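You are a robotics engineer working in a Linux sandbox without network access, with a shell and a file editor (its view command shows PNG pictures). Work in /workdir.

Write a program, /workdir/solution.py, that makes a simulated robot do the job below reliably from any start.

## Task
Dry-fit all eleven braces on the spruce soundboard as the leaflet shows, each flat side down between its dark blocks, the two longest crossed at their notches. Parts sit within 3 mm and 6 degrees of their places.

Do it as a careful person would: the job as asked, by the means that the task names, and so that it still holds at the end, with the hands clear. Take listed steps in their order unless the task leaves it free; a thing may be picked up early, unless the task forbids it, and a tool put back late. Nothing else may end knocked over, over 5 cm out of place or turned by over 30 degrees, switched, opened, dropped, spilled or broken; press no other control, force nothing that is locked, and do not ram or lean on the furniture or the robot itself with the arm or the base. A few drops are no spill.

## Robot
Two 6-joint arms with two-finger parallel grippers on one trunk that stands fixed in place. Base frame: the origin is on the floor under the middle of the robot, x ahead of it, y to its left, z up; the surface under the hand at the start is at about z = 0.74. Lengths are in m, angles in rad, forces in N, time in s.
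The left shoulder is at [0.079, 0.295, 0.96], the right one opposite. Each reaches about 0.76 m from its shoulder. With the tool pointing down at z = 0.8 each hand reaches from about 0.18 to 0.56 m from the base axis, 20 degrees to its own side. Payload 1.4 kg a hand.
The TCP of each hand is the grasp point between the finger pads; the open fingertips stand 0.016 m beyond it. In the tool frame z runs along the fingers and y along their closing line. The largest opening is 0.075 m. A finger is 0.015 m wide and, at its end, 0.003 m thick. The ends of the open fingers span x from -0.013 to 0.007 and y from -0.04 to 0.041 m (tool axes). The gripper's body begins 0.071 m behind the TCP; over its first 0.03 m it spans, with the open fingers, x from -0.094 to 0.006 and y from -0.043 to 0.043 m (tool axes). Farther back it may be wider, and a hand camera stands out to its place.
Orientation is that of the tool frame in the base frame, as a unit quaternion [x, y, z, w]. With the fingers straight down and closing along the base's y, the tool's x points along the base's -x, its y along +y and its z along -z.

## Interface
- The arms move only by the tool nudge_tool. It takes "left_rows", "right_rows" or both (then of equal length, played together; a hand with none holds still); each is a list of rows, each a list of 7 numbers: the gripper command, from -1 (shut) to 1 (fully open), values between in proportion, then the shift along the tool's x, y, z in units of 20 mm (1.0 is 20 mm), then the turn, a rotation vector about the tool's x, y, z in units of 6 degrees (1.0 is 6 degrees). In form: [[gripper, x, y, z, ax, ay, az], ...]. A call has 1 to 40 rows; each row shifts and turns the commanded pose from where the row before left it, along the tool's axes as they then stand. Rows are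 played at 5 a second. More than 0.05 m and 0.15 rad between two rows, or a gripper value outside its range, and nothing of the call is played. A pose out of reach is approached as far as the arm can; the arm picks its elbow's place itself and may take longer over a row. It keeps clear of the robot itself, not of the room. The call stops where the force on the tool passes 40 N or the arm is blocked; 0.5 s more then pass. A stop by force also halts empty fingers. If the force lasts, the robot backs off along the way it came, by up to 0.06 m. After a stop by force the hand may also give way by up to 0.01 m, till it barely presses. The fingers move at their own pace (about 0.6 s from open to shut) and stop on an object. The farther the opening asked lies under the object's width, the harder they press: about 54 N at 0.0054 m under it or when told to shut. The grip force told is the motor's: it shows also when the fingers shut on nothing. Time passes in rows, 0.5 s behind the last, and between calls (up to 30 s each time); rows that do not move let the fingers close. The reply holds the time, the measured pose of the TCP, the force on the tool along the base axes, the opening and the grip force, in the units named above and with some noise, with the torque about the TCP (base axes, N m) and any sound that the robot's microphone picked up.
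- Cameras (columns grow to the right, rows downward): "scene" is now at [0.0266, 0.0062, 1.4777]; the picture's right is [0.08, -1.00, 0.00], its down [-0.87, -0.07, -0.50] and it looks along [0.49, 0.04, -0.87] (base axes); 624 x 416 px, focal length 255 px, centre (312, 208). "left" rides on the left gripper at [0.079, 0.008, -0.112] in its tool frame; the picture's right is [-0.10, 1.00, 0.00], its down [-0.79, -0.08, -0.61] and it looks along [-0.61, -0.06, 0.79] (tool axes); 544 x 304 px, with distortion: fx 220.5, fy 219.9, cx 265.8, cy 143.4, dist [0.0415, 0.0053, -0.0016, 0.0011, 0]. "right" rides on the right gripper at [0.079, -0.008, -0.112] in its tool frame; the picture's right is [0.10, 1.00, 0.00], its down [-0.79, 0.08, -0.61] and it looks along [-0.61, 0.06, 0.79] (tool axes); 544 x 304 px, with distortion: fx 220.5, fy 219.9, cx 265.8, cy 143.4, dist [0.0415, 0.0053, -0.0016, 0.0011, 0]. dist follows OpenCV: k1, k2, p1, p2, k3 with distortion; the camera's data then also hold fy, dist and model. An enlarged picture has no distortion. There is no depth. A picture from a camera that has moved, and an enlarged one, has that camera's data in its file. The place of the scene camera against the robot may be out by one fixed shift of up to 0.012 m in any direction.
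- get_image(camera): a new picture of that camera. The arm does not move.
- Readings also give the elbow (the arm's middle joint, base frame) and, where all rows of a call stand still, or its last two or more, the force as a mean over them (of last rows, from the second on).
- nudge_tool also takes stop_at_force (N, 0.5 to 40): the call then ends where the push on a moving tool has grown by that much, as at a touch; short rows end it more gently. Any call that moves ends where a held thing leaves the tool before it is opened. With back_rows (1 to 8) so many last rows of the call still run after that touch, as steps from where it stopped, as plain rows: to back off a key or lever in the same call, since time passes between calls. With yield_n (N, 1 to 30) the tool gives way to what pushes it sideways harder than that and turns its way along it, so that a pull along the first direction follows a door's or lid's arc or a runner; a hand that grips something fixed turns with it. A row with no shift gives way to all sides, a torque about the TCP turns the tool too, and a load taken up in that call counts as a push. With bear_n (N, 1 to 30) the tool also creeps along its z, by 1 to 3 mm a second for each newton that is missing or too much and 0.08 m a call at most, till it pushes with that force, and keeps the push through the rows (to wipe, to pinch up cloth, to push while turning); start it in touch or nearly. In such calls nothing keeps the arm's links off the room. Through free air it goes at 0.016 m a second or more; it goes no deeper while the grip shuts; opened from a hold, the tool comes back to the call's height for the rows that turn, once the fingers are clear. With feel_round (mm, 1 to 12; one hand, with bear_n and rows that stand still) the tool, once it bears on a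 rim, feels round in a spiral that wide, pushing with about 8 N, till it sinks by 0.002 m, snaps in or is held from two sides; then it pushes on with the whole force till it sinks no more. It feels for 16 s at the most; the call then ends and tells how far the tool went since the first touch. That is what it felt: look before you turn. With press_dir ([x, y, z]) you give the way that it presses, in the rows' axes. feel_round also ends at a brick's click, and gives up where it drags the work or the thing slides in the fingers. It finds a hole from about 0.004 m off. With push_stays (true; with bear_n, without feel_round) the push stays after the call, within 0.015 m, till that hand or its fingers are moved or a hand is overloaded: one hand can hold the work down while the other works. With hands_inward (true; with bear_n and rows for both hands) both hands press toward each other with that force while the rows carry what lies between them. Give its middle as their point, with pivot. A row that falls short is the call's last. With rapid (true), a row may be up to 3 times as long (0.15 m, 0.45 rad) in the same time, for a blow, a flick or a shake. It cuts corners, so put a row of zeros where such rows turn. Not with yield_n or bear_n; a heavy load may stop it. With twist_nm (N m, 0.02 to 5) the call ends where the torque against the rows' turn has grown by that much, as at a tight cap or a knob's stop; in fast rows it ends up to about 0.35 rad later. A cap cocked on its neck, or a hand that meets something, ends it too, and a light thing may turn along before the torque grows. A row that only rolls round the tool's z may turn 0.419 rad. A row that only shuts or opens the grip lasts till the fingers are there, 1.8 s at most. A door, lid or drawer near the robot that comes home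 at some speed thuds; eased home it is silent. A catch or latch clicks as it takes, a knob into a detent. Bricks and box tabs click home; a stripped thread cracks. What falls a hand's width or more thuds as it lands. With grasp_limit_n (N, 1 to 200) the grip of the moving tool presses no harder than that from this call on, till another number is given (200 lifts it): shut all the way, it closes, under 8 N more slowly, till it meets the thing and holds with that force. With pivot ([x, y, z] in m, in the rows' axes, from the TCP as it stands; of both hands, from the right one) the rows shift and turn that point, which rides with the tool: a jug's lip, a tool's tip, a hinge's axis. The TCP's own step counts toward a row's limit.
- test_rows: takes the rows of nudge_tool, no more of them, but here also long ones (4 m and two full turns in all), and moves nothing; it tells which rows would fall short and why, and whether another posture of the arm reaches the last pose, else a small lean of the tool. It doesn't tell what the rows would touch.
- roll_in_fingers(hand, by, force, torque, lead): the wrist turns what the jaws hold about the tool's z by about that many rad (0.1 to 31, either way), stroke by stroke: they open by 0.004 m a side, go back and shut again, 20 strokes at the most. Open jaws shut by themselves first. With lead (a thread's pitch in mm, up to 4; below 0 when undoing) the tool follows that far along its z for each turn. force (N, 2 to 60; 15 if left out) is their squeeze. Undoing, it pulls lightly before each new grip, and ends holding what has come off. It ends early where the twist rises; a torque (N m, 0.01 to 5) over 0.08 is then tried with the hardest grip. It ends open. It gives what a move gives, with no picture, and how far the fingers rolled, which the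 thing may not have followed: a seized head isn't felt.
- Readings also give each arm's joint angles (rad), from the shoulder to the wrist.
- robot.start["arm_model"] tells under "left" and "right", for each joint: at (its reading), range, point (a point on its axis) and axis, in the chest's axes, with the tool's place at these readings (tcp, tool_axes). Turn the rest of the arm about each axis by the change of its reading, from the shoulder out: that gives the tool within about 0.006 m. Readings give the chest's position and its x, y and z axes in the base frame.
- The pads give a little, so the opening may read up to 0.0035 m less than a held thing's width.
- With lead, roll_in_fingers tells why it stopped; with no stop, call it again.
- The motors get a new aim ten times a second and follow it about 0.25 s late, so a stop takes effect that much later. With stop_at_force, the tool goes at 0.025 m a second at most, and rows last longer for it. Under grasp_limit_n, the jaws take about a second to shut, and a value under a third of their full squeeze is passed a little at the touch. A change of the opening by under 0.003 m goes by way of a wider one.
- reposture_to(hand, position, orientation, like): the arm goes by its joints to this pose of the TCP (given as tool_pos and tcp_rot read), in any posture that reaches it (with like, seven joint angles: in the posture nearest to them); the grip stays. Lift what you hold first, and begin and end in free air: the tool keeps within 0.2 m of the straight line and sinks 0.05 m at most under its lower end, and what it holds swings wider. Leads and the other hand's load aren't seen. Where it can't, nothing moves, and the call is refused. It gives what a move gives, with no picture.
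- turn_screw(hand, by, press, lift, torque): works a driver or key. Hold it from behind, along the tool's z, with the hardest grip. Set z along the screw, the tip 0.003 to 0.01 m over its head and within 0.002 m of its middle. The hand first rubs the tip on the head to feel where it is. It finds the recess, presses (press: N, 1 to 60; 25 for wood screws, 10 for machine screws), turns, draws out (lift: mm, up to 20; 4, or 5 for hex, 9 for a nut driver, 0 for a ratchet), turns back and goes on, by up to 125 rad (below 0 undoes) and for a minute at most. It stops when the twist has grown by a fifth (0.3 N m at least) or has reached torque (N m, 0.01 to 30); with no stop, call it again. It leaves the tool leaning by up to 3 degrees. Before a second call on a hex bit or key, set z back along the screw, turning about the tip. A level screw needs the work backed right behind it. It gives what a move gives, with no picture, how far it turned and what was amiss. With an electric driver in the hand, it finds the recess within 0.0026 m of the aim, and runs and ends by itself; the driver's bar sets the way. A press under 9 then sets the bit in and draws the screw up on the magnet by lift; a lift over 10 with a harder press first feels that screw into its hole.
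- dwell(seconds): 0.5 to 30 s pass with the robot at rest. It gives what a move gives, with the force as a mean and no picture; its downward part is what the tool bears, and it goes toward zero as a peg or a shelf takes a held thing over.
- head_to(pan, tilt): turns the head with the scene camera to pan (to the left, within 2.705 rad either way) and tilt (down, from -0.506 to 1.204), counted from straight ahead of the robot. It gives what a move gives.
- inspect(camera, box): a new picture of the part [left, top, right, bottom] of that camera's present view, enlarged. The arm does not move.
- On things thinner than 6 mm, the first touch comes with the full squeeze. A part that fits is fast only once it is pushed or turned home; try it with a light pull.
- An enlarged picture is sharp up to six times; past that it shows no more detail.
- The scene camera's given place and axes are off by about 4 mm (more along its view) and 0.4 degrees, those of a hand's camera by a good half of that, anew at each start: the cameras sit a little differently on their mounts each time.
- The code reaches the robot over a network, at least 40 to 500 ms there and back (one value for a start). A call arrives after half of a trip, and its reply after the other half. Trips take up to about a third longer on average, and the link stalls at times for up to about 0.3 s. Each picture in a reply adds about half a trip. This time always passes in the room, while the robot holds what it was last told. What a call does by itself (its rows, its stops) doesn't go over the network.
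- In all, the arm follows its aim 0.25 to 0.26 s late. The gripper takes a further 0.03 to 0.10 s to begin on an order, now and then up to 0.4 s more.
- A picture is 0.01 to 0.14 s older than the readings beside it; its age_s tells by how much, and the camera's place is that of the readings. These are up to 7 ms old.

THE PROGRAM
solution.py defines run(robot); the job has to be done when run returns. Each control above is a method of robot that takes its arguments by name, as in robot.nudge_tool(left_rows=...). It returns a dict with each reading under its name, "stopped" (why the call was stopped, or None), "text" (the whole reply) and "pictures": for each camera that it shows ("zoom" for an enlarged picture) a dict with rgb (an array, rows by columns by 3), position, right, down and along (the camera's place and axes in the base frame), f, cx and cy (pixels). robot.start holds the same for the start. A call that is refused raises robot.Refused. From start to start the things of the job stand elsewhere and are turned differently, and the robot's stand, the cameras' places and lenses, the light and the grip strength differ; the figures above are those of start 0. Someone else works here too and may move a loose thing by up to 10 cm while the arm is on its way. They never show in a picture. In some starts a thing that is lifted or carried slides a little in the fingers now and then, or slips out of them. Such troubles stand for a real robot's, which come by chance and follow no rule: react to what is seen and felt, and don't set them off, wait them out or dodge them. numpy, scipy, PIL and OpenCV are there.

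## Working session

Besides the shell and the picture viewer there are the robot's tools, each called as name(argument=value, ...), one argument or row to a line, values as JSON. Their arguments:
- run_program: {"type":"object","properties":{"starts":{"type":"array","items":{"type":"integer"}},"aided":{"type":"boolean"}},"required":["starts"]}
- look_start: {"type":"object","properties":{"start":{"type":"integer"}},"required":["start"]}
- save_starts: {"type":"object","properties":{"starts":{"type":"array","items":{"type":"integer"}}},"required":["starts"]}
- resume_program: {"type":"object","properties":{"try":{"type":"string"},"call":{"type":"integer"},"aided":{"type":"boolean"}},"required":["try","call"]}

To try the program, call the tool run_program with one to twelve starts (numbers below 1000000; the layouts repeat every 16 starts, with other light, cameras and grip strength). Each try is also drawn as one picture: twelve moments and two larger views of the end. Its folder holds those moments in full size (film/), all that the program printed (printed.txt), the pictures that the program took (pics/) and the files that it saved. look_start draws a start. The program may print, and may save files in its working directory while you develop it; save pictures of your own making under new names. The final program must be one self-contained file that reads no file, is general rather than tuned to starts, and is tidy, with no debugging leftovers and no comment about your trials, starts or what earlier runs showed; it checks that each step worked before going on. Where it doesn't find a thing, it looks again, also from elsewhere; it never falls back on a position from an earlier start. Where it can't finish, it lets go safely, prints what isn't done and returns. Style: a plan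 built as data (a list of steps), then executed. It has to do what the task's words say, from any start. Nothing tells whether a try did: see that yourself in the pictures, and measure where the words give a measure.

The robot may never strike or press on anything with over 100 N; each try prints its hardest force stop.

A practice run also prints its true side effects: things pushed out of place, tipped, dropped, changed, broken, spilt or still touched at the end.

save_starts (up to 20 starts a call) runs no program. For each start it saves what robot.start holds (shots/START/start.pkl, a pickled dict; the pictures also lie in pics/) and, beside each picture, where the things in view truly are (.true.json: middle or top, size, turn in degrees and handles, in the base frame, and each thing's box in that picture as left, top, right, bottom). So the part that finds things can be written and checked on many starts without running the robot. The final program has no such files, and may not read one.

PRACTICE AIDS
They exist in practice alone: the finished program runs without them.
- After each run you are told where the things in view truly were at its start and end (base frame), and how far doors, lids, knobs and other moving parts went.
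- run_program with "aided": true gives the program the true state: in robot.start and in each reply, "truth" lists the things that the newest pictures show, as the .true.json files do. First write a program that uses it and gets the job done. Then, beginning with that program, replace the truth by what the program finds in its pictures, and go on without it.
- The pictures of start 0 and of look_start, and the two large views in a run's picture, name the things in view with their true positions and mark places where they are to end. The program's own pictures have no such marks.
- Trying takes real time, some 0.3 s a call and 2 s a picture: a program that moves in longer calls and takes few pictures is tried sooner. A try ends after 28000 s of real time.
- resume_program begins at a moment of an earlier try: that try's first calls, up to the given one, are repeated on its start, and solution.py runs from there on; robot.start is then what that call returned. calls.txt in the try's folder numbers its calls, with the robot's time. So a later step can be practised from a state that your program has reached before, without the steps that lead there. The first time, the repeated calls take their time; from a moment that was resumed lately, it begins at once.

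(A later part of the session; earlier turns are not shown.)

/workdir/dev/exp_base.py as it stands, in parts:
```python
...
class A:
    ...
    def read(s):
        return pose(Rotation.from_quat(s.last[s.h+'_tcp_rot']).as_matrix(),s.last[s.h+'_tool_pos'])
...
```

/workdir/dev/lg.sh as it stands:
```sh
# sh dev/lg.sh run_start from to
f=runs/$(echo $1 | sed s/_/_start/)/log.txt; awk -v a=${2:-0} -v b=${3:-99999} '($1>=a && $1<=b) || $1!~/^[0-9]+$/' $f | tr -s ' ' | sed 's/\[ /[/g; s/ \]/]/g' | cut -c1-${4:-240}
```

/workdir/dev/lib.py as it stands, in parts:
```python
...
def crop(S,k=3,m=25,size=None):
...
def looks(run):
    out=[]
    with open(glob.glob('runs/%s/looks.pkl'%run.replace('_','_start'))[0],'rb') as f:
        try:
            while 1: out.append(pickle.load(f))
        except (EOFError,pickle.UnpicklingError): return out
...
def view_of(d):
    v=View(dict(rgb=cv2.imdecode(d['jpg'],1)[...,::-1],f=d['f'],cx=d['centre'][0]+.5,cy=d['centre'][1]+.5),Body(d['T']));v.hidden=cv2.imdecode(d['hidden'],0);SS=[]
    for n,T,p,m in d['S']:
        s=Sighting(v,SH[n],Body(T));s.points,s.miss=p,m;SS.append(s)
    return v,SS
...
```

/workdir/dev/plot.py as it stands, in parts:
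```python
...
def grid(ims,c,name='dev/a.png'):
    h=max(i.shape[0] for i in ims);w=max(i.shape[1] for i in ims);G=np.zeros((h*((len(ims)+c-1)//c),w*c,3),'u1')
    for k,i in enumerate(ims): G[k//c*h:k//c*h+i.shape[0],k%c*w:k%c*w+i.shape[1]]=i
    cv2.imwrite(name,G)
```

```bash
cd /workdir && cat > dev/sh.sh <<'E'
# sh dev/sh.sh run pattern before after
sh dev/lg.sh $1 0 9999 220 | grep -v -e ' home ' | grep -B$3 -A$4 -e "$2" | sed -E 's/^([0-9]+) [0-9]+ /\1 /; s/drift \[[^]]*\]//'
E
sh dev/sh.sh 018_1 NOTDOWN 15 14; echo; sh dev/sh.sh 018_10 NOTDOWN 4 0;  echo; sh dev/sh.sh 018_12 NOTDOWN 7 7; echo; sh dev/sh.sh 018_2 NOTDOWN 5 2
```

```text
 444 1004 creep [0 0 0] ends [-1.1 1.7 1.3 -0.8 -1.4]
 447 1004 inhand 49%210,95%119,89%94 16/19 0/0 66/79 0.64 slid [2.2 0.1 0.2 -0.8 0.2] ends [1.6 1.6 1.2 -1. -0.4] TRUE d[2 2 0] t0(0)
 456 1019 examine 76%247,95%38,83%166 0/0 91/105 93/105 0.75 SEAT [-0.5 -0. 0.9 -0.2 0.7] roll 1  TRUE d[-1 1 1] t0(1)
 467 1035 survey XXXXXXX.... board [0. -0. 0.1]
 467 1035 == PICK long finger brace L+0/-27 q0 roll0 c0.2 [332.8 438.1 750.1]
 473 1055 examine 0%0,0%0,0%0 74/76 70/72 76/76 0.89 moved [0.3 -0.2 -0.3 -0.5 -0.5] roll -0  TRUE d[0 1 0] t0(1)
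 477 1068 close: off [0.9 -0.4 -1.2] gap 5.7 of 6.0 F 27.5
 479 1073 == INSERT
 484 1088 inhand 91%355,93%28,83%292 27/28 0/0 17/19 0.47 slid [-0.2 0.5 0.5 1.1 1.6] ends [-2.4 -3.1 -2.2 49.5 50.2] TRUE d[0 0 2] t0(1)
 488 1095 inhand 93%299,92%24,84%287 27/28 0/0 11/22 0.31 slid [-0.2 -0. -0. -0.1 -0.1] ends [-0.7 -0.9 -0.6 23.7 23.7] TRUE d[0 0 2] t1(0)
 489 1102 creep [0 0 0] ends [1.5 0.9 0.7 2. 1.7]
 490 1105 creep [0 0 1] ends [2.1 0.6 0.5 -0. 0.5]
 491 1107 creep [0 0 0] ends [4.4 1.1 0.8 -0. 0.5]
 494 1107 inhand 93%301,85%63,80%234 33/40 0/0 0/0 0.26 slid [-1.5 -0. -0. 19.4 -13.4] ends [-1.3 1. 1.1 20.1 -12.5] TRUE d[2 2 3] t0(32)
 494 1107 SLID [-6.2 -0. 3. 0. 31.8 -0.]
 494 1107 NOTDOWN
 499 1114 inhand 91%354,92%24,83%278 26/32 0/0 17/19 0.43 slid [7.5 -0.8 -0.8 -18. 14.1] ends [-6.3 -1.4 -0.9 53.4 52.7] TRUE d[3 4 1] t1(1)
 499 1114 SLID [3. -0.8 -2. -0.1 -31.1 0.]
 503 1121 inhand 90%297,86%26,83%281 27/28 0/0 13/20 0.30 slid [4.1 0.1 0. 3.4 -1.4] ends [2.4 -1.2 -1.3 27. 21.8] TRUE d[-1 1 2] t0(5)
 503 1121 SLID [4. 0. 1. -0.1 4.4 -0.]
 504 1128 creep [0 0 0] ends [-1.2 3. 2.9 9.2 7.9]
 505 1134 creep [0 0 8] ends [0.4 2.7 2.4 8.7 8.3]
 506 1139 creep [0 -5 7] ends [-0.7 0.7 0.3 8.7 8.2]
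 507 1145 creep [5 0 7] ends [-0.2 -1.3 -1.1 4. 3.8]
 508 1153 creep [-5 0 3] ends [-1.1 -0.2 -0.7 3.6 3.2]
 509 1159 creep [0 5 2] ends [-2. 0.8 1.1 3.5 3.]
 511 1169 creep [0 -9 2] ends [-1.2 -2.9 -3.4 3.4 2.7]
 512 1177 creep [9 0 2] ends [0.2 -1.6 -1. 3.3 2.5]
 514 1189 creep [-9 0 2] ends [-2.1 -0.2 -0.7 2.9 3.]
 515 1198 creep [0 9 2] ends [-1.4 1.1 1.1 1.8 1.2]

 146 310 close: off [-0.3 0.6 0.4] gap 7.1 of 8.0 F 37.9
 148 315 == INSERT
 152 323 UNSURE 9%495,84%255,93%656 61/64 20/156 162/183 0.43 slid [0. -0. 0. 0. -0.] ends [-0.6 8.7 9.7 69.2 71.1] TRUE d[15 5 2] t1(1)
 152 323 SETBACK the short cross brace needs a new grip
 152 323 NOTDOWN
--
 189 402 close: off [-1.6 -0.3 -0.8] gap 7.1 of 8.0 F 26.1
 191 408 == INSERT
 195 416 UNSURE 12%423,98%183,92%661 68/73 43/129 180/212 0.50 slid [0. -0. 0. 0. -0.] ends [6.7 1.8 7.3 73. 76.1] TRUE d[14 4 1] t2(1)
 195 416 SETBACK the short cross brace needs a new grip
 195 416 NOTDOWN
--
 229 490 close: off [0.2 -0. -1.8] gap 7.3 of 8.0 F 23.8
 231 495 == INSERT
 236 506 UNSURE 20%398,94%156,92%655 69/71 18/132 179/197 0.54 slid [0. -0. 0. 0. -0.] ends [-1.8 7.7 8.6 71. 74.1] TRUE d[14 3 0] t2(1)
 236 506 SETBACK the short cross brace needs a new grip
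 236 506 NOTDOWN
--
 769 1587 creep [0 9 1] ends [-1.4 0.8 0.6 2.3 2.9]
 770 1591 creep [0 0 0] ends [-0.9 0.1 0.1 2.3 2.7]
 773 1591 inhand 96%203,86%129,82%223 19/19 0/0 18/24 0.48 slid [0.7 0.2 0.2 5.4 -2.9] ends [0.3 0.3 0.3 7.8 -0.] TRUE d[12 4 0] t10(10)
 773 1591 SLID [0.3 0.2 1.2 0. 10. -0.]
 773 1591 NOTDOWN

 687 1558 inhand 92%222,95%309,68%226 11/19 21/32 34/39 0.57 slid [-0.7 -0.2 -0.2 0.3 -0.1] ends [-0.2 -5.9 -6.7 53. 53.1] TRUE d[-1 4 0] t0(1)
 691 1565 inhand 90%182,94%274,72%275 10/20 22/29 37/41 0.59 slid [-0.1 -0.1 -0.1 -0.2 -0.3] ends [-0.1 -0.4 -0.5 26.8 26.8] TRUE d[-1 4 0] t0(0)
 692 1572 creep [0 0 0] ends [0.2 -0.5 -0.4 0.2 0.4]
 693 1574 creep [0 0 0] ends [-0.8 -0.5 -0.5 -0.6 -0.5]
 694 1577 creep [0 0 0] ends [-1.1 -1.2 -1.3 -0.2 -0.1]
 697 1577 inhand 92%169,90%222,69%277 0/0 12/18 24/31 0.60 slid [-0.1 0.4 0.4 9. -0.6] ends [-0.1 0.1 0.1 8.5 -1.] TRUE d[0 5 4] t0(12)
 697 1577 SLID [-0.6 0.4 4.2 0. 11.7 -0.]
 697 1577 NOTDOWN
 702 1583 inhand 90%227,94%285,67%256 11/18 19/30 28/38 0.54 slid [1.2 0.1 0.1 -7.2 1.] ends [-1.7 0.9 0.7 40. 38.2] TRUE d[-1 4 1] t1(2)
 702 1583 SLID [0.9 0.1 -3.1 -0.1 -10. 0.]
 706 1590 inhand 89%183,92%271,72%300 11/19 27/34 32/40 0.60 slid [0.3 -0.3 -0.3 -1.4 0.2] ends [-1. -0.2 -0.3 19.6 20.9] TRUE d[0 3 0] t1(2)
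 707 1597 creep [0 0 0] ends [0.8 -0.6 -0.6 4.8 5.2]
 708 1602 creep [0 0 4] ends [-0.1 0.5 0.7 0.5 0.6]
 709 1605 creep [0 0 0] ends [0.4 1.4 1.5 0.2 0.2]
 712 1605 inhand 91%171,87%207,68%281 0/0 5/6 11/23 0.48 slid [0.1 -0.2 -0.2 0.1 -0.1] ends [-0.6 -0.4 -0.4 -0. -0.2] TRUE d[0 3 0] t0(0)

 191 462 examine 96%97,66%323,71%5 138/142 135/137 97/119 0.79 moved [-0.8 0.2 0.1 0.9 0.7] roll -2  TRUE d[5 -2 1] t0(2)
 195 476 close: off [-0.8 -0.4 -0.9] gap 14.1 of 15.0 F 22.6
 197 481 == INSERT
 201 490 UNSURE 96%235,92%82,86%529 17/53 6/15 66/113 0.43 slid [0. 0. -0. -0. 0.] ends [1.8 1. 1.4 63. 62.7] TRUE d[-34 -2 0] t2(1)
 201 490 SETBACK the flat neck graft needs a new grip
 201 490 NOTDOWN
 205 496 == PUT [320. 20. 740.]
 209 504 UNSURE 97%217,91%130,88%568 21/55 34/54 73/96 0.45 slid [0. 0. -0. -0. 0.] ends [2.7 -1.3 -2.5 71.2 70.7] TRUE d[3 -40 -1] t1(0)
--
 605 1376 close: off [-0.1 -0.3 -1.5] gap 5.6 of 6.0 F 25.2
 607 1382 == INSERT
 612 1391 inhand 90%460,89%382,91%296 26/29 28/30 46/61 0.64 slid [0.2 -0.2 -0.2 -0.4 -0.5] ends [1.7 -0. -0.3 51.3 51.7] TRUE d[4 -1 0] t1(1)
 616 1398 UNSURE 91%383,87%318,90%292 29/29 30/30 12/60 0.51 slid [-0. -0. 0. -0. 0.] ends [-0.3 1.9 2.1 24. 24.] TRUE d[6 0 0] t0(0)
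 616 1398 SETBACK the long finger brace needs a new grip
 616 1398 NOTDOWN
 621 1407 == PUT [320. 0. 740.]
 625 1416 inhand 92%297,91%139,88%272 27/29 0/0 26/32 0.43 slid [-0.2 0.1 -0. 0.3 0.4] ends [-2.2 0.6 1.4 63.9 63.4] TRUE d[5 -1 1] t1(0)
```

```bash
cd /workdir && cat dev/v.py dev/lib.py | head -80; python3 dev/v.py 018_10 0.9 152
```

```text
exec(open('dev/lib.py').read())
L=looks(sys.argv[1]);k=float(sys.argv[2]);ims=[]
for c in map(int,sys.argv[3:]):
    l=min(L,key=lambda l:abs(l['call']-c));ims+=[show(d,k) for d in l['views']]
grid(ims,1 if ims[0].shape[1]>1000 else 2)
import pickle,sys,glob,time
sys.path.insert(0,'dev');from plot import *
for _f in sorted(glob.glob('src/*.py')): exec(compile(open(_f).read(),_f,'exec'))
np.set_printoptions(precision=2,suppress=True,linewidth=170,sign=' ')
def camT(p): return pose(orthonormal(np.array([p['right'],p['down'],p['along']]).T),p['position'])
def sv(s): return pickle.load(open('runs/%s_start%d/sv.pkl'%('008' if s<8 else '009',s),'rb'))
def draw(SS,k=1):
    im=cv2.resize(SS[0].view.rgb.astype('u1'),None,fx=k,fy=k,interpolation=cv2.INTER_CUBIC)
    for S in SS:
      px=S.view.project(apply(S.body.T,S.points))[0]
      for p,m in zip(px,S.miss): cv2.circle(im,tuple(np.round((p+.5)*k-.5).astype(int).tolist()),1,(0,255,0) if abs(m)<1 else (255,0,0),-1)
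    return im[...,::-1]
import json,os
for _f in('dev/a.png','dev/b.png'):
    if os.path.exists(_f): os.remove(_f)
def truth(s):
    th={}
    for t in sv(s)['truth']+[t for c in['scene','left','right'] for t in json.load(open(f'shots/{s}/pics/000_{c}.true.json'))['things']]:
        if not any(u['name']==t['name'] and np.linalg.norm(np.subtract(u['centre'],t['centre']))<.01 for u in th.values()): th[len(th)]=t
    return list(th.values())
def crop(S,k=3,m=25,size=None):
    S=S if isinstance(S,list) else [S];v=S[0].view
    px=v.project(apply(S[0].body.T,S[0].shape.edges[:,0]))[0];lo=np.clip(px.min(0)-m,0,np.array(v.rgb.shape[1::-1])-30).astype(int);hi=np.maximum(px.max(0)+m,lo+30).astype(int)
    im=v.rgb[lo[1]:hi[1],lo[0]:hi[0]].astype('u1')
    if size: k=min(size[0]/im.shape[1],size[1]/im.shape[0],4)
    im=cv2.resize(im,None,fx=k,fy=k,interpolation=cv2.INTER_CUBIC)
    for s in S:
      for p,e in zip(v.project(apply(s.body.T,s.points))[0],s.miss): cv2.circle(im,tuple(np.round((p-lo+.5)*k-.5).astype(int).tolist()),1,(0,255,0) if abs(e)<1 else (255,0,0),-1)
    return im[...,::-1].copy()
def bench_of(s):
    b=Bench();b.scene_error,b.soundboard,b.trays,Ts,h,b.clear=pickle.load(open('/tmp/bench%d.pkl'%s,'rb'));b.ground=Relief(h)
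    for r,T in zip(b.braces,Ts): r.T=T
    return b
class FakeRobot:
    def __init__(s,k): s.start=pickle.load(open('shots/%d/start.pkl'%k,'rb'))
def arms_of(s):
    r=Link(FakeRobot(s));return {h:Arm(r,h) for h in HANDS}
def looks(run):
    out=[]
    with open(glob.glob('runs/%s/looks.pkl'%run.replace('_','_start'))[0],'rb') as f:
        try:
            while 1: out.append(pickle.load(f))
        except (EOFError,pickle.UnpicklingError): return out
SH={s.shape.name:s.shape for s in LEAFLET_ORDER};SH['blocks']=BLOCKS
def view_of(d):
    v=View(dict(rgb=cv2.imdecode(d['jpg'],1)[...,::-1],f=d['f'],cx=d['centre'][0]+.5,cy=d['centre'][1]+.5),Body(d['T']));v.hidden=cv2.imdecode(d['hidden'],0);SS=[]
    for n,T,p,m in d['S']:
        s=Sighting(v,SH[n],Body(T));s.points,s.miss=p,m;SS.append(s)
    return v,SS
def show(d,k=1):
    v,SS=view_of(d);im=draw(SS,k).copy();c,_=cv2.findContours(cv2.resize(v.hidden,im.shape[1::-1],interpolation=0),cv2.RETR_LIST,cv2.CHAIN_APPROX_NONE);cv2.drawContours(im,c,-1,(255,255,0),1);return im
```

View /workdir/dev/a.png

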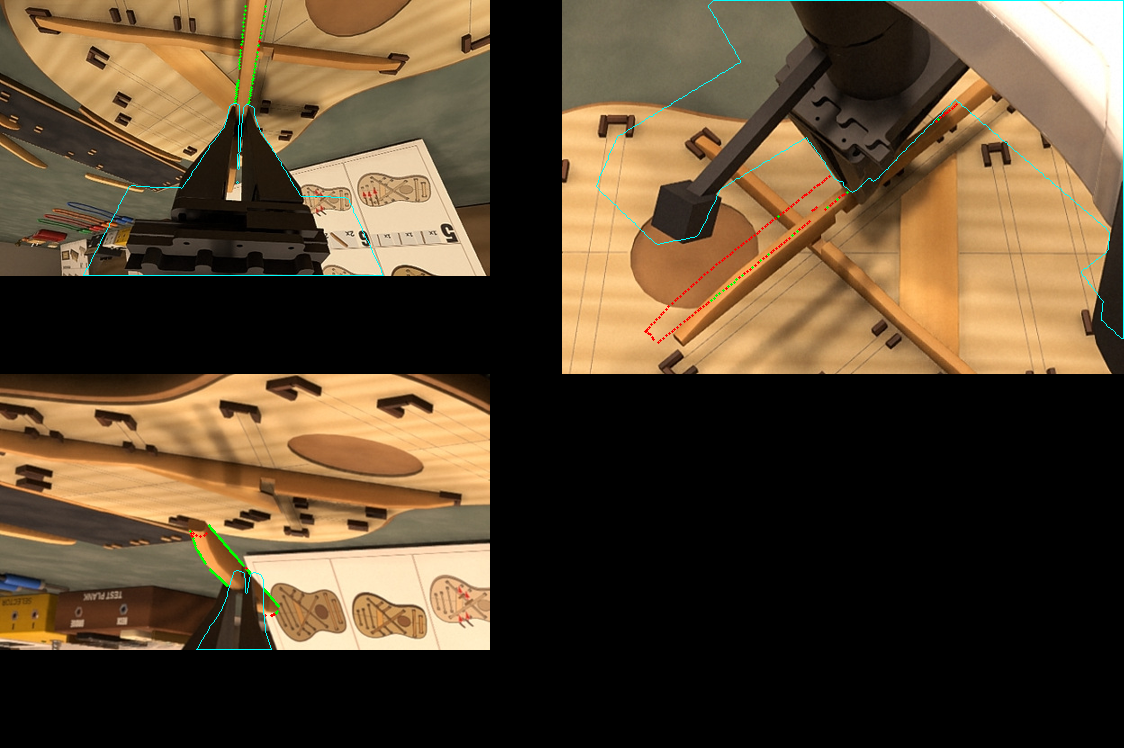

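```bash
cd /workdir && cat src/b_fit.py
```

```text
# ---------------------------------------------------------------- fitting shapes to pictures

class Body:
    """A pose, against a parent body if there is one. With a spread (in its own axes) a fit may move it."""

    def __init__(self, local, spread=None, parent=None):
        self.prior, self.local, self.parent = local.copy(), local.copy(), parent
        self.information = None if spread is None else np.diag(1 / np.square(spread))
        self.covariance = None if spread is None else np.diag(np.square(spread))

    @property
    def T(self):
        return self.local if self.parent is None else self.parent.T @ self.local

    def as_fitted(self):
        """A new body whose prior is what the last fit left of this one."""
        body = Body(self.T)
        body.information = np.linalg.inv(self.covariance)
        return body

    def undo_fit(self):
        self.local, self.covariance = self.prior.copy(), np.linalg.inv(self.information)

    def free_links(self):
        above = [] if self.parent is None else self.parent.free_links()
        return above if self.information is None else above + [self]


class View:
    """An undistorted picture, taken by the body camera."""

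    def __init__(self, picture, camera):
        self.rgb = np.asarray(picture["rgb"]).astype(np.float32)
        self.f = picture["f"]
        self.centre = np.array([picture["cx"], picture["cy"]]) - 0.5
        self.camera = camera
        self.hidden = np.zeros(self.rgb.shape[:2], np.uint8)
        self.aligned = True  # False where the soundboard's blocks belie the camera's pose.

    @property
    def T(self):
        return self.camera.T

    def taken_by(self, camera):
        view = copy.copy(self)
        view.camera = camera
        return view

    def project(self, points):
        X = apply(inv(self.T), points)
        return self.f * X[..., :2] / np.maximum(X[..., 2:], 1e-3) + self.centre, X[..., 2]

    def rays(self, pixels):
        xy = (np.asarray(pixels, float) - self.centre) / self.f
        return np.concatenate([xy, np.ones_like(xy[..., :1])], -1) @ self.T[:3, :3].T

    def on_level(self, pixels, z):
        rays, eye = self.rays(pixels), self.T[:3, 3]
        return eye + rays * (z - eye[2]) / rays[..., 2:]

    def inside(self, pixels, margin=0.0):
        size = np.array(self.rgb.shape[1::-1]) - 1
        return ((pixels >= margin) & (pixels <= size - margin)).all(-1)

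    def sample(self, pixels, image=None):
        pixels = pixels.astype(np.float32)
        return cv2.remap(self.rgb if image is None else image, pixels[..., 0], pixels[..., 1],
                         cv2.INTER_LINEAR, borderMode=cv2.BORDER_REPLICATE)

    def paint(self, solids, grow=0):
        """Mask of convex solids, each given by its corners."""
        mask = np.zeros(self.rgb.shape[:2], np.uint8)
        to_camera, near = inv(self.T), 0.012
        for corners in solids:
            X = apply(to_camera, corners)
            front, back = X[X[:, 2] >= near], X[X[:, 2] < near]
            if not len(front):
                continue
            if len(back):
                part = (near - front[:, None, 2:]) / (back[None, :, 2:] - front[:, None, 2:])
                front = np.vstack([front, (front[:, None] + part * (back - front[:, None])).reshape(-1, 3)])
            pixels = self.f * front[:, :2] / front[:, 2:] + self.centre
            cv2.fillConvexPoly(mask, cv2.convexHull(np.round(pixels * 4).astype(np.int32)), 1, shift=2)
        return grown(mask, grow)


def grown(mask, by):
    if by < 1:
        return mask
    return cv2.dilate(mask, cv2.getStructuringElement(cv2.MORPH_ELLIPSE, (2 * int(by) + 1,) * 2))


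def lookup(mask, pixels):
    columns = np.clip(np.round(pixels[..., 0]), 0, mask.shape[1] - 1).astype(int)
    rows = np.clip(np.round(pixels[..., 1]), 0, mask.shape[0] - 1).astype(int)
    return mask[rows, columns]


def loft_edges(sections, spacing):
    """Points along the edges of a solid through convex sections: place, direction, both face normals."""
    following = np.roll(sections, -1, 1)
    faces = unit(np.cross(following[1:] - sections[:-1], sections[1:] - following[:-1]))
    cap = np.tile(unit(np.cross(*(sections[0, 1:3] - sections[0, 0]))), (1, sections.shape[1], 1))
    faces = np.concatenate([-cap, faces, cap])
    edges = []

    def add(a, b, one, other):
        length = np.linalg.norm(b - a)
        if length > 0.001 and one @ other < 0.93:
            count = max(round(length / spacing), min(4, round(length / 0.0016)), 1)
            parts = (np.arange(count) + 0.75) / (count + 0.5)
            edges.extend([a + part * (b - a), (b - a) / length, one, other] for part in parts)

    for i, j in np.ndindex(sections.shape[:2]):
        add(sections[i, j], following[i, j], faces[i, j], faces[i + 1, j])
        if i:
            add(sections[i - 1, j], sections[i, j], faces[i, j], faces[i, j - 1])
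    return np.array(edges)


def prism(outline, length):
    """The two sections of an anticlockwise (y, z) outline drawn out along x."""
    return np.array([[[end * length / 2, y, z] for y, z in outline] for end in (-1, 1)])


def moved_edges(T, edges):
    out = edges @ T[:3, :3].T
    out[:, 0] += T[:3, 3]
    return out


class Shape:
    """Something that can be fitted to pictures: convex solids, and weighted points along their edges."""
    SMEAR = (-1, 0, 1)  # Pixels along an edge over which its colours are averaged.

    def __init__(self, solids, edges):
        self.solids, self.edges, self.weights = solids, edges, np.ones(len(edges))

    def shows(self, faces, facing):
        """Which edges to look for, given their faces' normals and how many of the two face the camera."""
        return facing == 1


class Sighting:
    """The edges of one shape in one view. The shape says what its edges look like."""
    CHOICES = 3

    def __init__(self, view, shape, body, relief=None, hidden=None):
        self.view, self.shape, self.body, self.relief = view, shape, body, relief
        self.hidden = view.hidden if hidden is None else hidden
        self.points = np.zeros((0, 3))
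        self.miss = np.zeros(0)
        self.in_frame = 0

    def visible(self):
        """The edge points that should show: index, pixel, outward normal, whether lit and whether on a crease."""
        view, T, eye = self.view, self.body.T, self.view.T[:3, 3]
        edges = moved_edges(T, self.shape.edges)
        pixels, depth = view.project(edges[:, 0])
        facing = (edges[:, 2:] * (eye - edges[:, :1])).sum(2) > 0
        order = np.argsort(-3 * facing - edges[:, 2:, 2], axis=1)
        faces = np.take_along_axis(edges[:, 2:], order[..., None], 1)
        shows = self.shape.shows(faces, facing.sum(1))
        index = np.flatnonzero(shows & (depth > 0.02) & view.inside(pixels, 3))
        P, D, pixels, faces, crease = edges[index, 0], edges[index, 1], pixels[index], faces[index], facing[index].all(1)
        outward = faces[:, 1] + np.where(crease, -1, 1)[:, None] * faces[:, 0]
        across = np.cross(D, eye - P)
        normals = unit((across @ view.T[:3, :3])[:, :2]) * np.sign((across * outward).sum(1))[:, None]
        own = view.paint([apply(T, solid) for solid in self.shape.solids])
        keep = (lookup(own, pixels + 1.8 * normals) + lookup(own, pixels + 3 * normals) == 0) | crease
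        self.in_frame = keep.sum()
        for along in (-2, 0, 2):
            keep &= lookup(self.hidden, pixels + along * normals) == 0
        if self.relief is not None:
            keep &= ~self.relief.hides(P, eye)
        return index[keep], pixels[keep], normals[keep], faces[keep, 0, 2] > 0.5, crease[keep]

    def search(self, reach):
        """Finds, across each edge point, the likeliest edges within reach (pixels)."""
        index, pixels, self.normals, lit, crease = self.visible()
        self.points, self.weights = self.shape.edges[index, 0], self.shape.weights[index]
        if not len(pixels):
            return
        along = np.arange(-math.ceil(reach) - 2, math.ceil(reach) + 2.1, 0.5)
        tangents = self.normals[:, ::-1] * [1, -1]
        lines = pixels[:, None] + along[:, None] * self.normals[:, None]
        colours = np.mean([self.view.sample(lines + k * tangents[:, None]) for k in self.shape.SMEAR], 0)
        strength = self.shape.edge_strength(colours, lit[:, None], crease[:, None])
        before, middle, after = strength[:, :-2], strength[:, 1:-1], strength[:, 2:]
        peaks = np.where((middle >= before) & (middle > after), middle, 0)
        best = np.argsort(-peaks, 1)[:, :self.CHOICES]
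        before, middle, after, peaks = (np.take_along_axis(a, best, 1) for a in (before, middle, after, peaks))
        fine = np.clip(0.5 * (before - after) / np.minimum(before - 2 * middle + after, -1e-6), -0.5, 0.5)
        self.found = (pixels * self.normals).sum(1)[:, None] + along[4] + 0.5 * (best + fine)
        self.trust = np.clip(peaks, 0, 1) * np.sqrt(np.maximum(peaks, 0) / np.maximum(peaks[:, :1], 1e-6))

    def equations(self, scale):
        """Misses in pixels, their weights, the points in the world and the misses' gradients there."""
        X = apply(self.body.T, self.points)
        pixels, depth = self.view.project(X)
        misses = (pixels * self.normals).sum(1)[:, None] - self.found
        weights = self.trust / (1 + (misses / scale) ** 2) ** 2
        rows, best = np.arange(len(X)), weights.argmax(1)
        self.miss = np.where(self.trust[rows, best] > 0.15, misses[rows, best], np.inf)
        slant = -((pixels - self.view.centre) * self.normals).sum(1, keepdims=True)
        gradient = np.hstack([self.view.f * self.normals, slant]) / depth[:, None]
        return misses[rows, best], weights[rows, best] * self.weights, X, gradient @ self.view.T[:3, :3].T

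    def hits(self, within=1.0):
        return np.abs(self.miss) < within

    def share(self):
        """The part of the expected outline that was found."""
        return self.hits().sum() / (len(self.miss) + 2)

    def belied(self):
        """Whether a good stretch of the outline should show, and does not."""
        return len(self.miss) > 25 and self.hits(1.5).mean() < 0.5


def fit(sightings, reaches):
    """Moves the free bodies till the shapes' edges lie on the edges in the pictures."""
    bodies = list(dict.fromkeys(b for s in sightings for b in s.body.free_links() + s.view.camera.free_links()))
    place = {b: slice(6 * i, 6 * i + 6) for i, b in enumerate(bodies)}
    size = 6 * len(bodies)
    for reach in reaches:
        for s in sightings:
            s.search(reach)
        for scale in (0.7 * reach, 0.5 * reach, 0.4 * reach):
            H, g = np.zeros((size, size)), np.zeros(size)
            for b in bodies:
                H[place[b], place[b]] += b.information
                g[place[b]] += b.information @ offset(b.local, b.prior)
            for s in sightings:
                if not len(s.points):
                    s.miss = np.zeros(0)
                    continue
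                miss, weight, X, gradient = s.equations(scale)
                J = np.zeros((len(X), size))
                for mover, sign in ((s.body, 1), (s.view.camera, -1)):
                    for b in mover.free_links():
                        local = gradient @ b.T[:3, :3]
                        J[:, place[b]] += sign * np.hstack([local, np.cross(apply(inv(b.T), X), local)])
                weight = weight / max(1.0, scale) ** 2
                H += J.T @ (J * weight[:, None])
                g -= J.T @ (weight * miss)
            change = np.linalg.solve(H, g)
            for b in bodies:
                b.local = b.local @ motion(change[place[b]])
    covariance = np.linalg.inv(H)
    for b in bodies:
        b.covariance = covariance[place[b], place[b]]


def hunt(sightings, mover, spread):
    """Rough search, ahead of a fit, for the pose of mover that lays the shapes on the blobs they make."""
    random, spread = np.random.default_rng(0), np.asarray(spread)
    tries = random.normal(size=(4000, 6))
    tries[0] = 0
    clues = [s.shape.blobs(s.view) * (s.hidden == 0) for s in sightings]
    for stage in range(7):
        turns = Rotation.from_rotvec(tries[:, 3:] * spread[3:]).as_matrix()
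        score = -0.002 * np.square(tries).sum(1)
        for s, clue in zip(sightings, clues):
            X = apply(inv(mover.T) @ s.body.T, s.shape.middles) @ turns.transpose(0, 2, 1)
            pixels, _ = s.view.project(apply(mover.T, X + (tries[:, :3] * spread[:3])[:, None]))
            score += (lookup(clue, pixels) * s.view.inside(pixels)).mean(1)
        best = tries[np.argsort(-score)[:25]]
        tries = np.vstack([best, np.repeat(best, 32, 0) + random.normal(size=(800, 6)) * 0.35 * 0.65 ** stage])
    change = motion(best[0] * spread)
    mover.local = mover.local @ (change if mover in sightings[0].body.free_links() else inv(change))


def blurred(image, sigma):
    return cv2.GaussianBlur(image.astype(np.float32), (0, 0), sigma)
```

```bash
cd /workdir && sh dev/lg.sh 018_10 0 300 170 | grep -e inhand -e UNSURE -e examine -e calib -e survey -e ==| sed -E 's/drift \[[^]]*\]//'
```

```text
 16 18 survey ........... board [467.6 53.1]
 51 108 survey ........... board [-0. 0. 0.]
 51 108 calib left 12 [0.4 0.5 0.3 1.9 1.8 0.6]
 86 191 survey ........... board [0. 0. -0.]
 86 191 calib right 12 [0.4 0.4 0.3 1.9 1.6 1.1]
 86 191 == PICK long cross brace L+0/-0 q0 roll0 c0.0 [467.7 360. 750.3]
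 91 205 examine 97%180,98%441,99%143 275/283 302/321 228/234 0.86 moved [0.4 -0.2 0.1 0.4 0.8] roll -0  TRUE d[13 4 1] t0(1)
 98 225 == INSERT
 103 234 inhand 99%516,98%350,93%652 58/68 86/93 247/253 0.75 slid [-1.2 0.2 -0.3 0.3 -0.2] ends [2.2 -0.8 3.2 75.3 75.8] TRUE d[9 -5 1] t1(1)
 107 240 inhand 99%376,96%452,93%588 50/68 91/91 225/257 0.75 slid [0.1 0.1 -0.1 0.5 -0.2] ends [-1. 2.3 1.2 23.3 21.9] TRUE d[12 4 1] t0(0)
 113 250 inhand 99%288,96%393,94%484 45/67 82/83 220/245 0.65 slid [-0.2 0.3 -0.1 0.1 0.4] ends [-0.3 0.6 0.5 0.5 0.5] TRUE d[12 3 1] t1(0)
 122 265 examine 98%450,95%508,96%433 239/259 170/209 242/263 0.75 SEAT [-0.5 0.9 0.4 1.4 0.4] roll 0  TRUE d[12 3 1] t0(0)
 133 278 survey X.......... board [0. -0. 0.]
 133 278 == PICK short cross brace R+9/14 q0 roll0 c0.1 [461.4 -236.1 750.1]
 138 291 examine 96%288,92%497,98%416 257/263 284/292 212/213 0.87 moved [1.1 0. -0.2 0.1 0.8] roll -0  TRUE d[10 3 0] t0(1)
 148 315 == INSERT
 152 323 UNSURE 9%495,84%255,93%656 61/64 20/156 162/183 0.43 slid [0. -0. 0. 0. -0.] ends [-0.6 8.7 9.7 69.2 71.1] TRUE d[15 5 2] t1(1)
 156 328 == PUT [290. 120. 740.]
 161 341 inhand 98%259,92%24,95%616 66/66 150/157 225/258 0.76 slid [-0.9 0.4 0.3 -0.5 0.3] ends [3.6 5.9 1.6 79.9 86.5] TRUE d[13 5 0] t1(1)
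 179 373 survey X.......... board [-0. 0. 0.]
 179 373 == PICK short cross brace R+9/27 q0 roll0 c0.3 [288.5 118. 740.]
 184 388 examine 94%239,93%168,96%180 300/306 243/281 172/218 0.81 moved [0.1 -0.2 0.4 0.9 0.3] roll 1  TRUE d[12 4 1] t0(1)
 191 408 == INSERT
 195 416 UNSURE 12%423,98%183,92%661 68/73 43/129 180/212 0.50 slid [0. -0. 0. 0. -0.] ends [6.7 1.8 7.3 73. 76.1] TRUE d[14 4 1] t2(1)
 199 421 == PUT [395. -480. 740.]
 204 432 inhand 0%0,0%0,94%825 72/72 44/44 59/64 0.64 slid [-0.1 -0.1 0.5 -0.6 -0.9] ends [1.9 1.1 -0.6 84.5 89.] TRUE d[11 3 1] t1(1)
 221 460 survey X.......... board [0. 0. -0.]
 221 460 == PICK short cross brace R+9/27 q0 roll0 c0.5 [391.7 -477.5 740.]
 226 477 examine 0%0,76%476,0%0 275/307 287/298 173/209 0.81 moved [-0.3 0.2 0.3 0.9 0.2] roll 2  TRUE d[10 3 1] t0(2)
 231 495 == INSERT
 236 506 UNSURE 20%398,94%156,92%655 69/71 18/132 179/197 0.54 slid [0. -0. 0. 0. -0.] ends [-1.8 7.7 8.6 71. 74.1] TRUE d[14 3 0] t2(1)
 240 511 == PUT [290. 120. 740.]
 244 519 inhand 98%228,95%60,95%624 64/70 133/149 237/261 0.75 slid [0.8 -0.1 0.4 0.2 0.8] ends [3.3 7.9 2.8 82.2 87.7] TRUE d[12 5 1] t1(1)
 262 550 survey X.......... board [-0. -0. 0.]
 262 550 == PICK short cross brace R+0/27 q0 roll0 c0.4 [289.1 117.8 740.]
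 268 569 examine 96%237,0%0,99%164 303/307 279/303 168/208 0.85 moved [0.5 -0.4 -0.1 1. 0.6] roll 1  TRUE d[13 4 1] t0(1)
 275 589 == INSERT
 279 597 inhand 16%390,98%210,92%637 70/72 134/150 173/194 0.65 slid [1.6 -0.4 0.5 -1.7 -1.6] ends [6.7 10.8 15.1 65.6 69.] TRUE d[10 2 -2] t1(1)
 283 604 inhand 94%407,92%350,92%620 65/71 120/133 162/189 0.70 slid [-0.9 0.8 -0.2 2.1 2.7] ends [0.8 2.4 2.2 27.6 29.1] TRUE d[13 3 0] t0(0)
 289 616 inhand 90%339,96%334,91%545 55/58 118/120 134/151 0.72 slid [0. -0.2 -0.1 0.2 0.7] ends [-0. 0.5 0.5 1. 0.3] TRUE d[12 4 1] t0(0)
 298 632 examine 96%452,96%508,43%383 180/199 196/198 167/263 0.67 SEAT [-0.3 0.8 -0.2 0.3 -1.] roll 4  TRUE d[12 3 0] t0(4)
```

```bash
cd /workdir && cat > dev/v3.py <<'E'
exec(open('dev/lib.py').read())
# python3 dev/v3.py run:call ... : crops round the brace in each view
ims=[]
for a in sys.argv[1:]:
    r,c=a.split(':');L=looks(r);l=min(L,key=lambda l:abs(l['call']-int(c)))
    row=[]
    for d in l['views']:
        v,SS=view_of(d)
        if SS: row.append(crop(SS,m=40,size=(420,260)))
    ims+=row+[np.zeros((10,10,3),'u1')]*(3-len(row))
grid(ims,3)
E
python3 dev/v3.py 018_2:201 018_2:616 018_1:494 018_12:697
```

```text
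(no output)
```

View /workdir/dev/a.png

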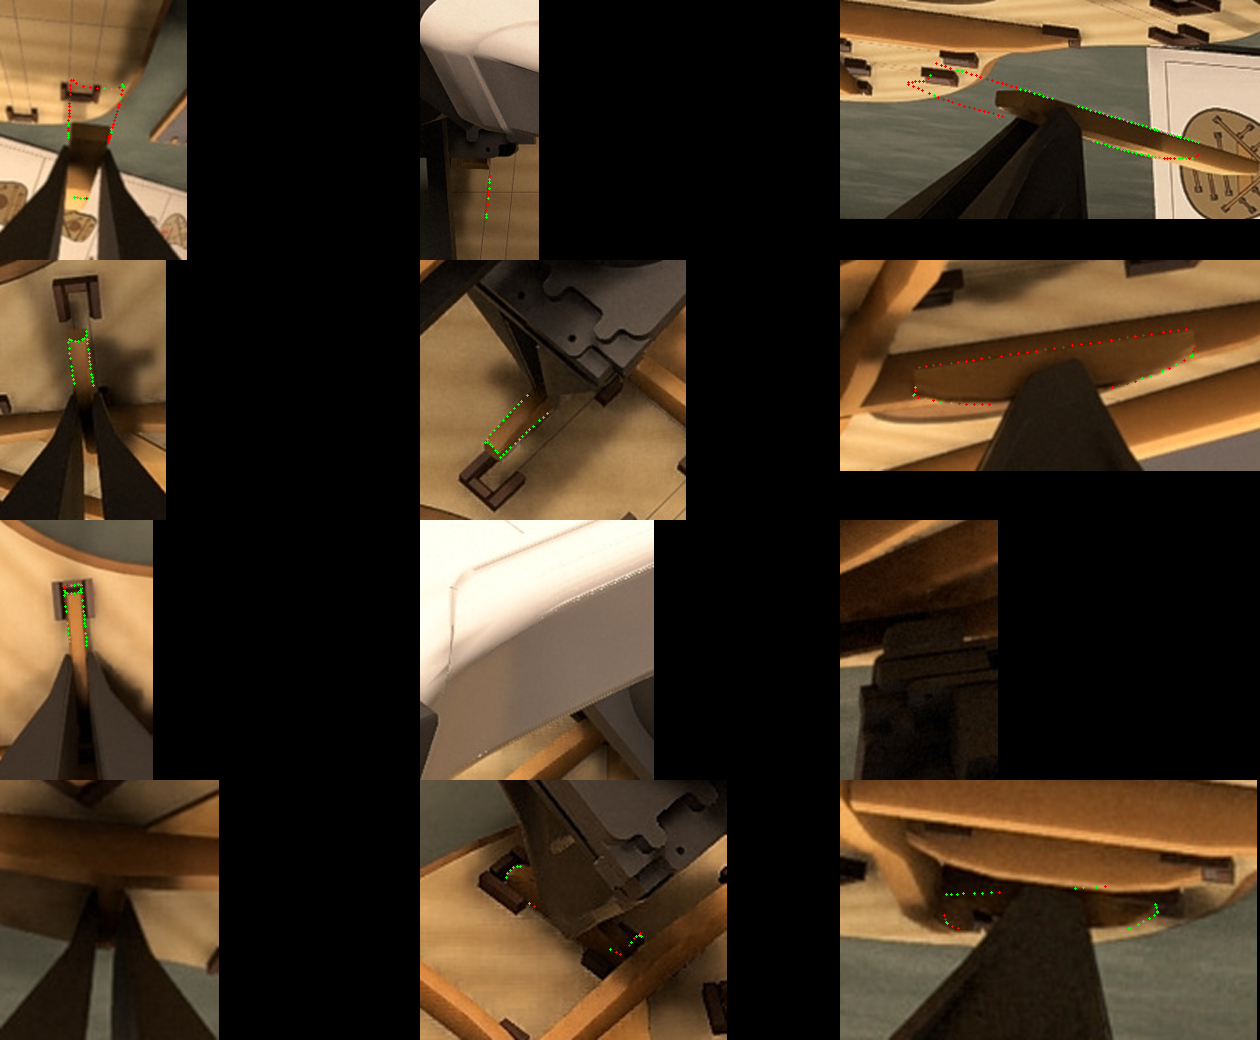

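```bash
cd /workdir && sh dev/sh.sh 018_0 'does not sit' 9 8 | cut -c1-170;  echo; sh dev/lg.sh 018_0 700 9999 150 | grep -e survey -e SETBACK | head -30; sh dev/sh.sh 018_15 'does not sit' 9 12 | cut -c1-170
```

```text
 588 1317 close: off [-0.6 0.8 0.3] gap 5.6 of 6.0 F 28.5
 590 1322 == INSERT
 594 1329 inhand 88%297,87%296,77%290 18/22 23/23 29/35 0.64 slid [-0.3 -0.4 -0.4 -0.1 0.4] ends [3.1 4. 3.9 48.1 49.4] TRUE d[5 -6 1] t0(2)
 598 1336 inhand 87%216,87%265,77%290 18/22 23/23 31/37 0.66 slid [-0.3 -0.2 -0.2 0.6 0.7] ends [-2.2 0.2 -0. 26. 25.8] TRUE d[5 -6 1] t2(0)
 599 1343 creep [0 0 0] ends [-0.7 -0.8 -0.9 1.5 1.4]
 600 1345 creep [0 0 0] ends [-0.4 -1.1 -1.2 0.9 0.9]
 601 1348 creep [0 0 0] ends [-0.5 -1.7 -1.8 0.8 1.]
 604 1348 inhand 81%173,88%212,71%230 16/21 14/16 13/14 0.57 slid [-0.1 0.3 0.3 0.2 0.1] ends [-0.3 0. -0.1 1. 1.] TRUE d[5 -7 1] t1(0)
 613 1363 examine 84%249,90%57,86%395 0/0 39/49 24/38 0.65 SEAT [-0.5 -0.1 -0.9 -0.4 -3.1] roll -0  TRUE d[5 -7 -2] t0(3)
 613 1363 SETBACK the short finger brace does not sit between its blocks
 628 1385 survey XXXXXXXXXX. board [0. 0. -0.]
 628 1385 == PICK short cross brace L+9/-0 q0 roll0 c0.1 [429.4 32. 760.]
 633 1403 examine 93%560,83%329,81%400 283/289 196/263 163/201 0.66 SEAT [-0.4 0.5 0.4 0.5 0.1] roll -0  TRUE d[5 -6 0] t0(0)
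 637 1418 close: off [0.3 -0.9 -1.5] gap 7.1 of 8.0 F 37.4
 639 1423 == PUT [260. 180. 740.]
 643 1429 inhand 86%383,75%6,79%503 48/55 128/128 13/14 0.71 slid [0.4 -0.4 0.5 -1.6 0.3] ends [3.9 -1.7 4.2 85. 91.5] TRUE d[5 -7 0] t1(1)
 645 1441 creep [0 0 3] ends [-0. 1.8 0.7 2.8 2.5]
 646 1444 creep [0 0 0] ends [0.9 1.2 2. 0.3 0.7]

 708 1571 survey XXXXXXXXXX. board [-0. -0. -0.1]
 741 1650 survey X.XXXXXXXX. board [0. -0. 0.1]
 787 1758 survey XXXXXXXXXX. board [0. 0. -0.1]
 821 1838 survey X.XXXXXXXX. board [-0. 0. 0.]
 869 1950 survey XXXXXXXXXX. board [-0. 0. 0.]
 903 2031 survey X.XXXXXXXX. board [0. -0. -0.]
 960 2186 survey XXXXXXXXXX. board [0. 0. -0.]
 972 2194 survey XXXXXXXXXX. board [0. 0. -0.]
1007 2279 survey X.XXXXXXXX. board [-0. -0. -0.]
1054 2390 survey XXXXXXXXXX. board [0. 0. -0.]
1087 2466 survey X.XXXXXXXX. board [-0. -0. 0.]
1177 2806 SETBACK the short cross brace does not go down between its blocks
1192 2822 survey ..XXXXXXXX. board [0. -0. -0.1]
1213 2871 survey ..XXXXXXXX. board [-0. 0. -0.]
1219 2895 SETBACK the short finger brace lies otherwise than it seemed
1283 3044 survey X.XXXXXXXXX board [0. -0. 0.1]
1335 3181 survey XXXXXXXXXXX board [0. 0. -0.]
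 597 1367 close: off [0.3 -0.3 0.8] gap 5.7 of 6.0 F 26.8
 599 1372 == INSERT
 604 1384 inhand 92%310,87%337,85%491 27/27 28/28 15/22 0.59 slid [0.2 -0.1 -0.1 0.4 0.4] ends [1.9 3.9 5. 42.6 42.6] TRUE d[5 6 1] t1(1)
 608 1392 inhand 92%267,88%331,86%491 25/28 29/29 26/28 0.63 slid [0. -0.4 -0.4 -0.1 -0.1] ends [-0.3 1.5 1.4 21.8 21.7] TRUE d[5 6 1] t1(0)
 609 1399 creep [0 0 0] ends [0.2 0.6 0.7 0.8 0.7]
 610 1402 creep [0 0 0] ends [0.4 0.9 1. -0.1 -0.3]
 611 1404 creep [0 0 0] ends [0.2 0.6 0.8 -0.4 -0.5]
 614 1404 inhand 92%247,89%305,84%422 24/29 20/26 10/12 0.61 slid [0.2 -0. 0. -0.1 -0.3] ends [-0.7 -0.2 -0.2 0.3 -0.1] TRUE d[5 6 0] t0(0)
 623 1421 examine 90%252,90%283,88%411 63/70 69/74 48/64 0.78 SEAT [-1.1 1.2 0.2 3.5 -0.9] roll -0  TRUE d[4 5 1] t0(4)
 623 1421 SETBACK the long finger brace does not sit between its blocks
 638 1440 survey XXXXXXXX... board [0. -0. -0.]
 638 1440 == PICK long finger brace R-3/-0 q0 roll0 c0.1 [335.5 -11.9 761.3]
 644 1464 examine 87%340,90%338,93%312 66/70 46/62 68/72 0.73 moved [0.8 -0.3 0.1 9.6 9.9] roll 180  TRUE d[4 6 -1] t0(176)
 644 1464 SETBACK the long finger brace lies otherwise than it seemed
 648 1469 == PICK long finger brace R+3/14 q2 roll0 c0.2 [334.5 -10.8 770.9]
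 653 1496 examine 86%325,82%158,89%216 61/66 49/59 60/61 0.69 SEAT [-0.5 0.8 0.2 0.4 -0.] roll -176  TRUE d[5 6 0] t0(3)
 653 1496 SETBACK the long finger brace lies otherwise than it seemed
 657 1500 == PICK short finger brace R+4/14 q0 roll0 c0.1 [377.8 -329.3 750.]
 662 1515 examine 84%30,73%169,0%0 0/0 58/58 62/62 0.90 moved [-0.2 -0.6 -0.6 0.7 0.7] roll 0  TRUE d[4 5 1] t0(1)
 667 1532 close: off [0.7 0.8 0.2] gap 5.5 of 6.0 F 26.6
 669 1536 == INSERT
 673 1544 inhand 90%211,96%325,86%178 22/26 20/26 30/39 0.46 slid [-1.1 0. 0. -0.7 -0.8] ends [0.1 -5.1 -6. 50.1 50.7] TRUE d[5 5 0] t1(1)
```

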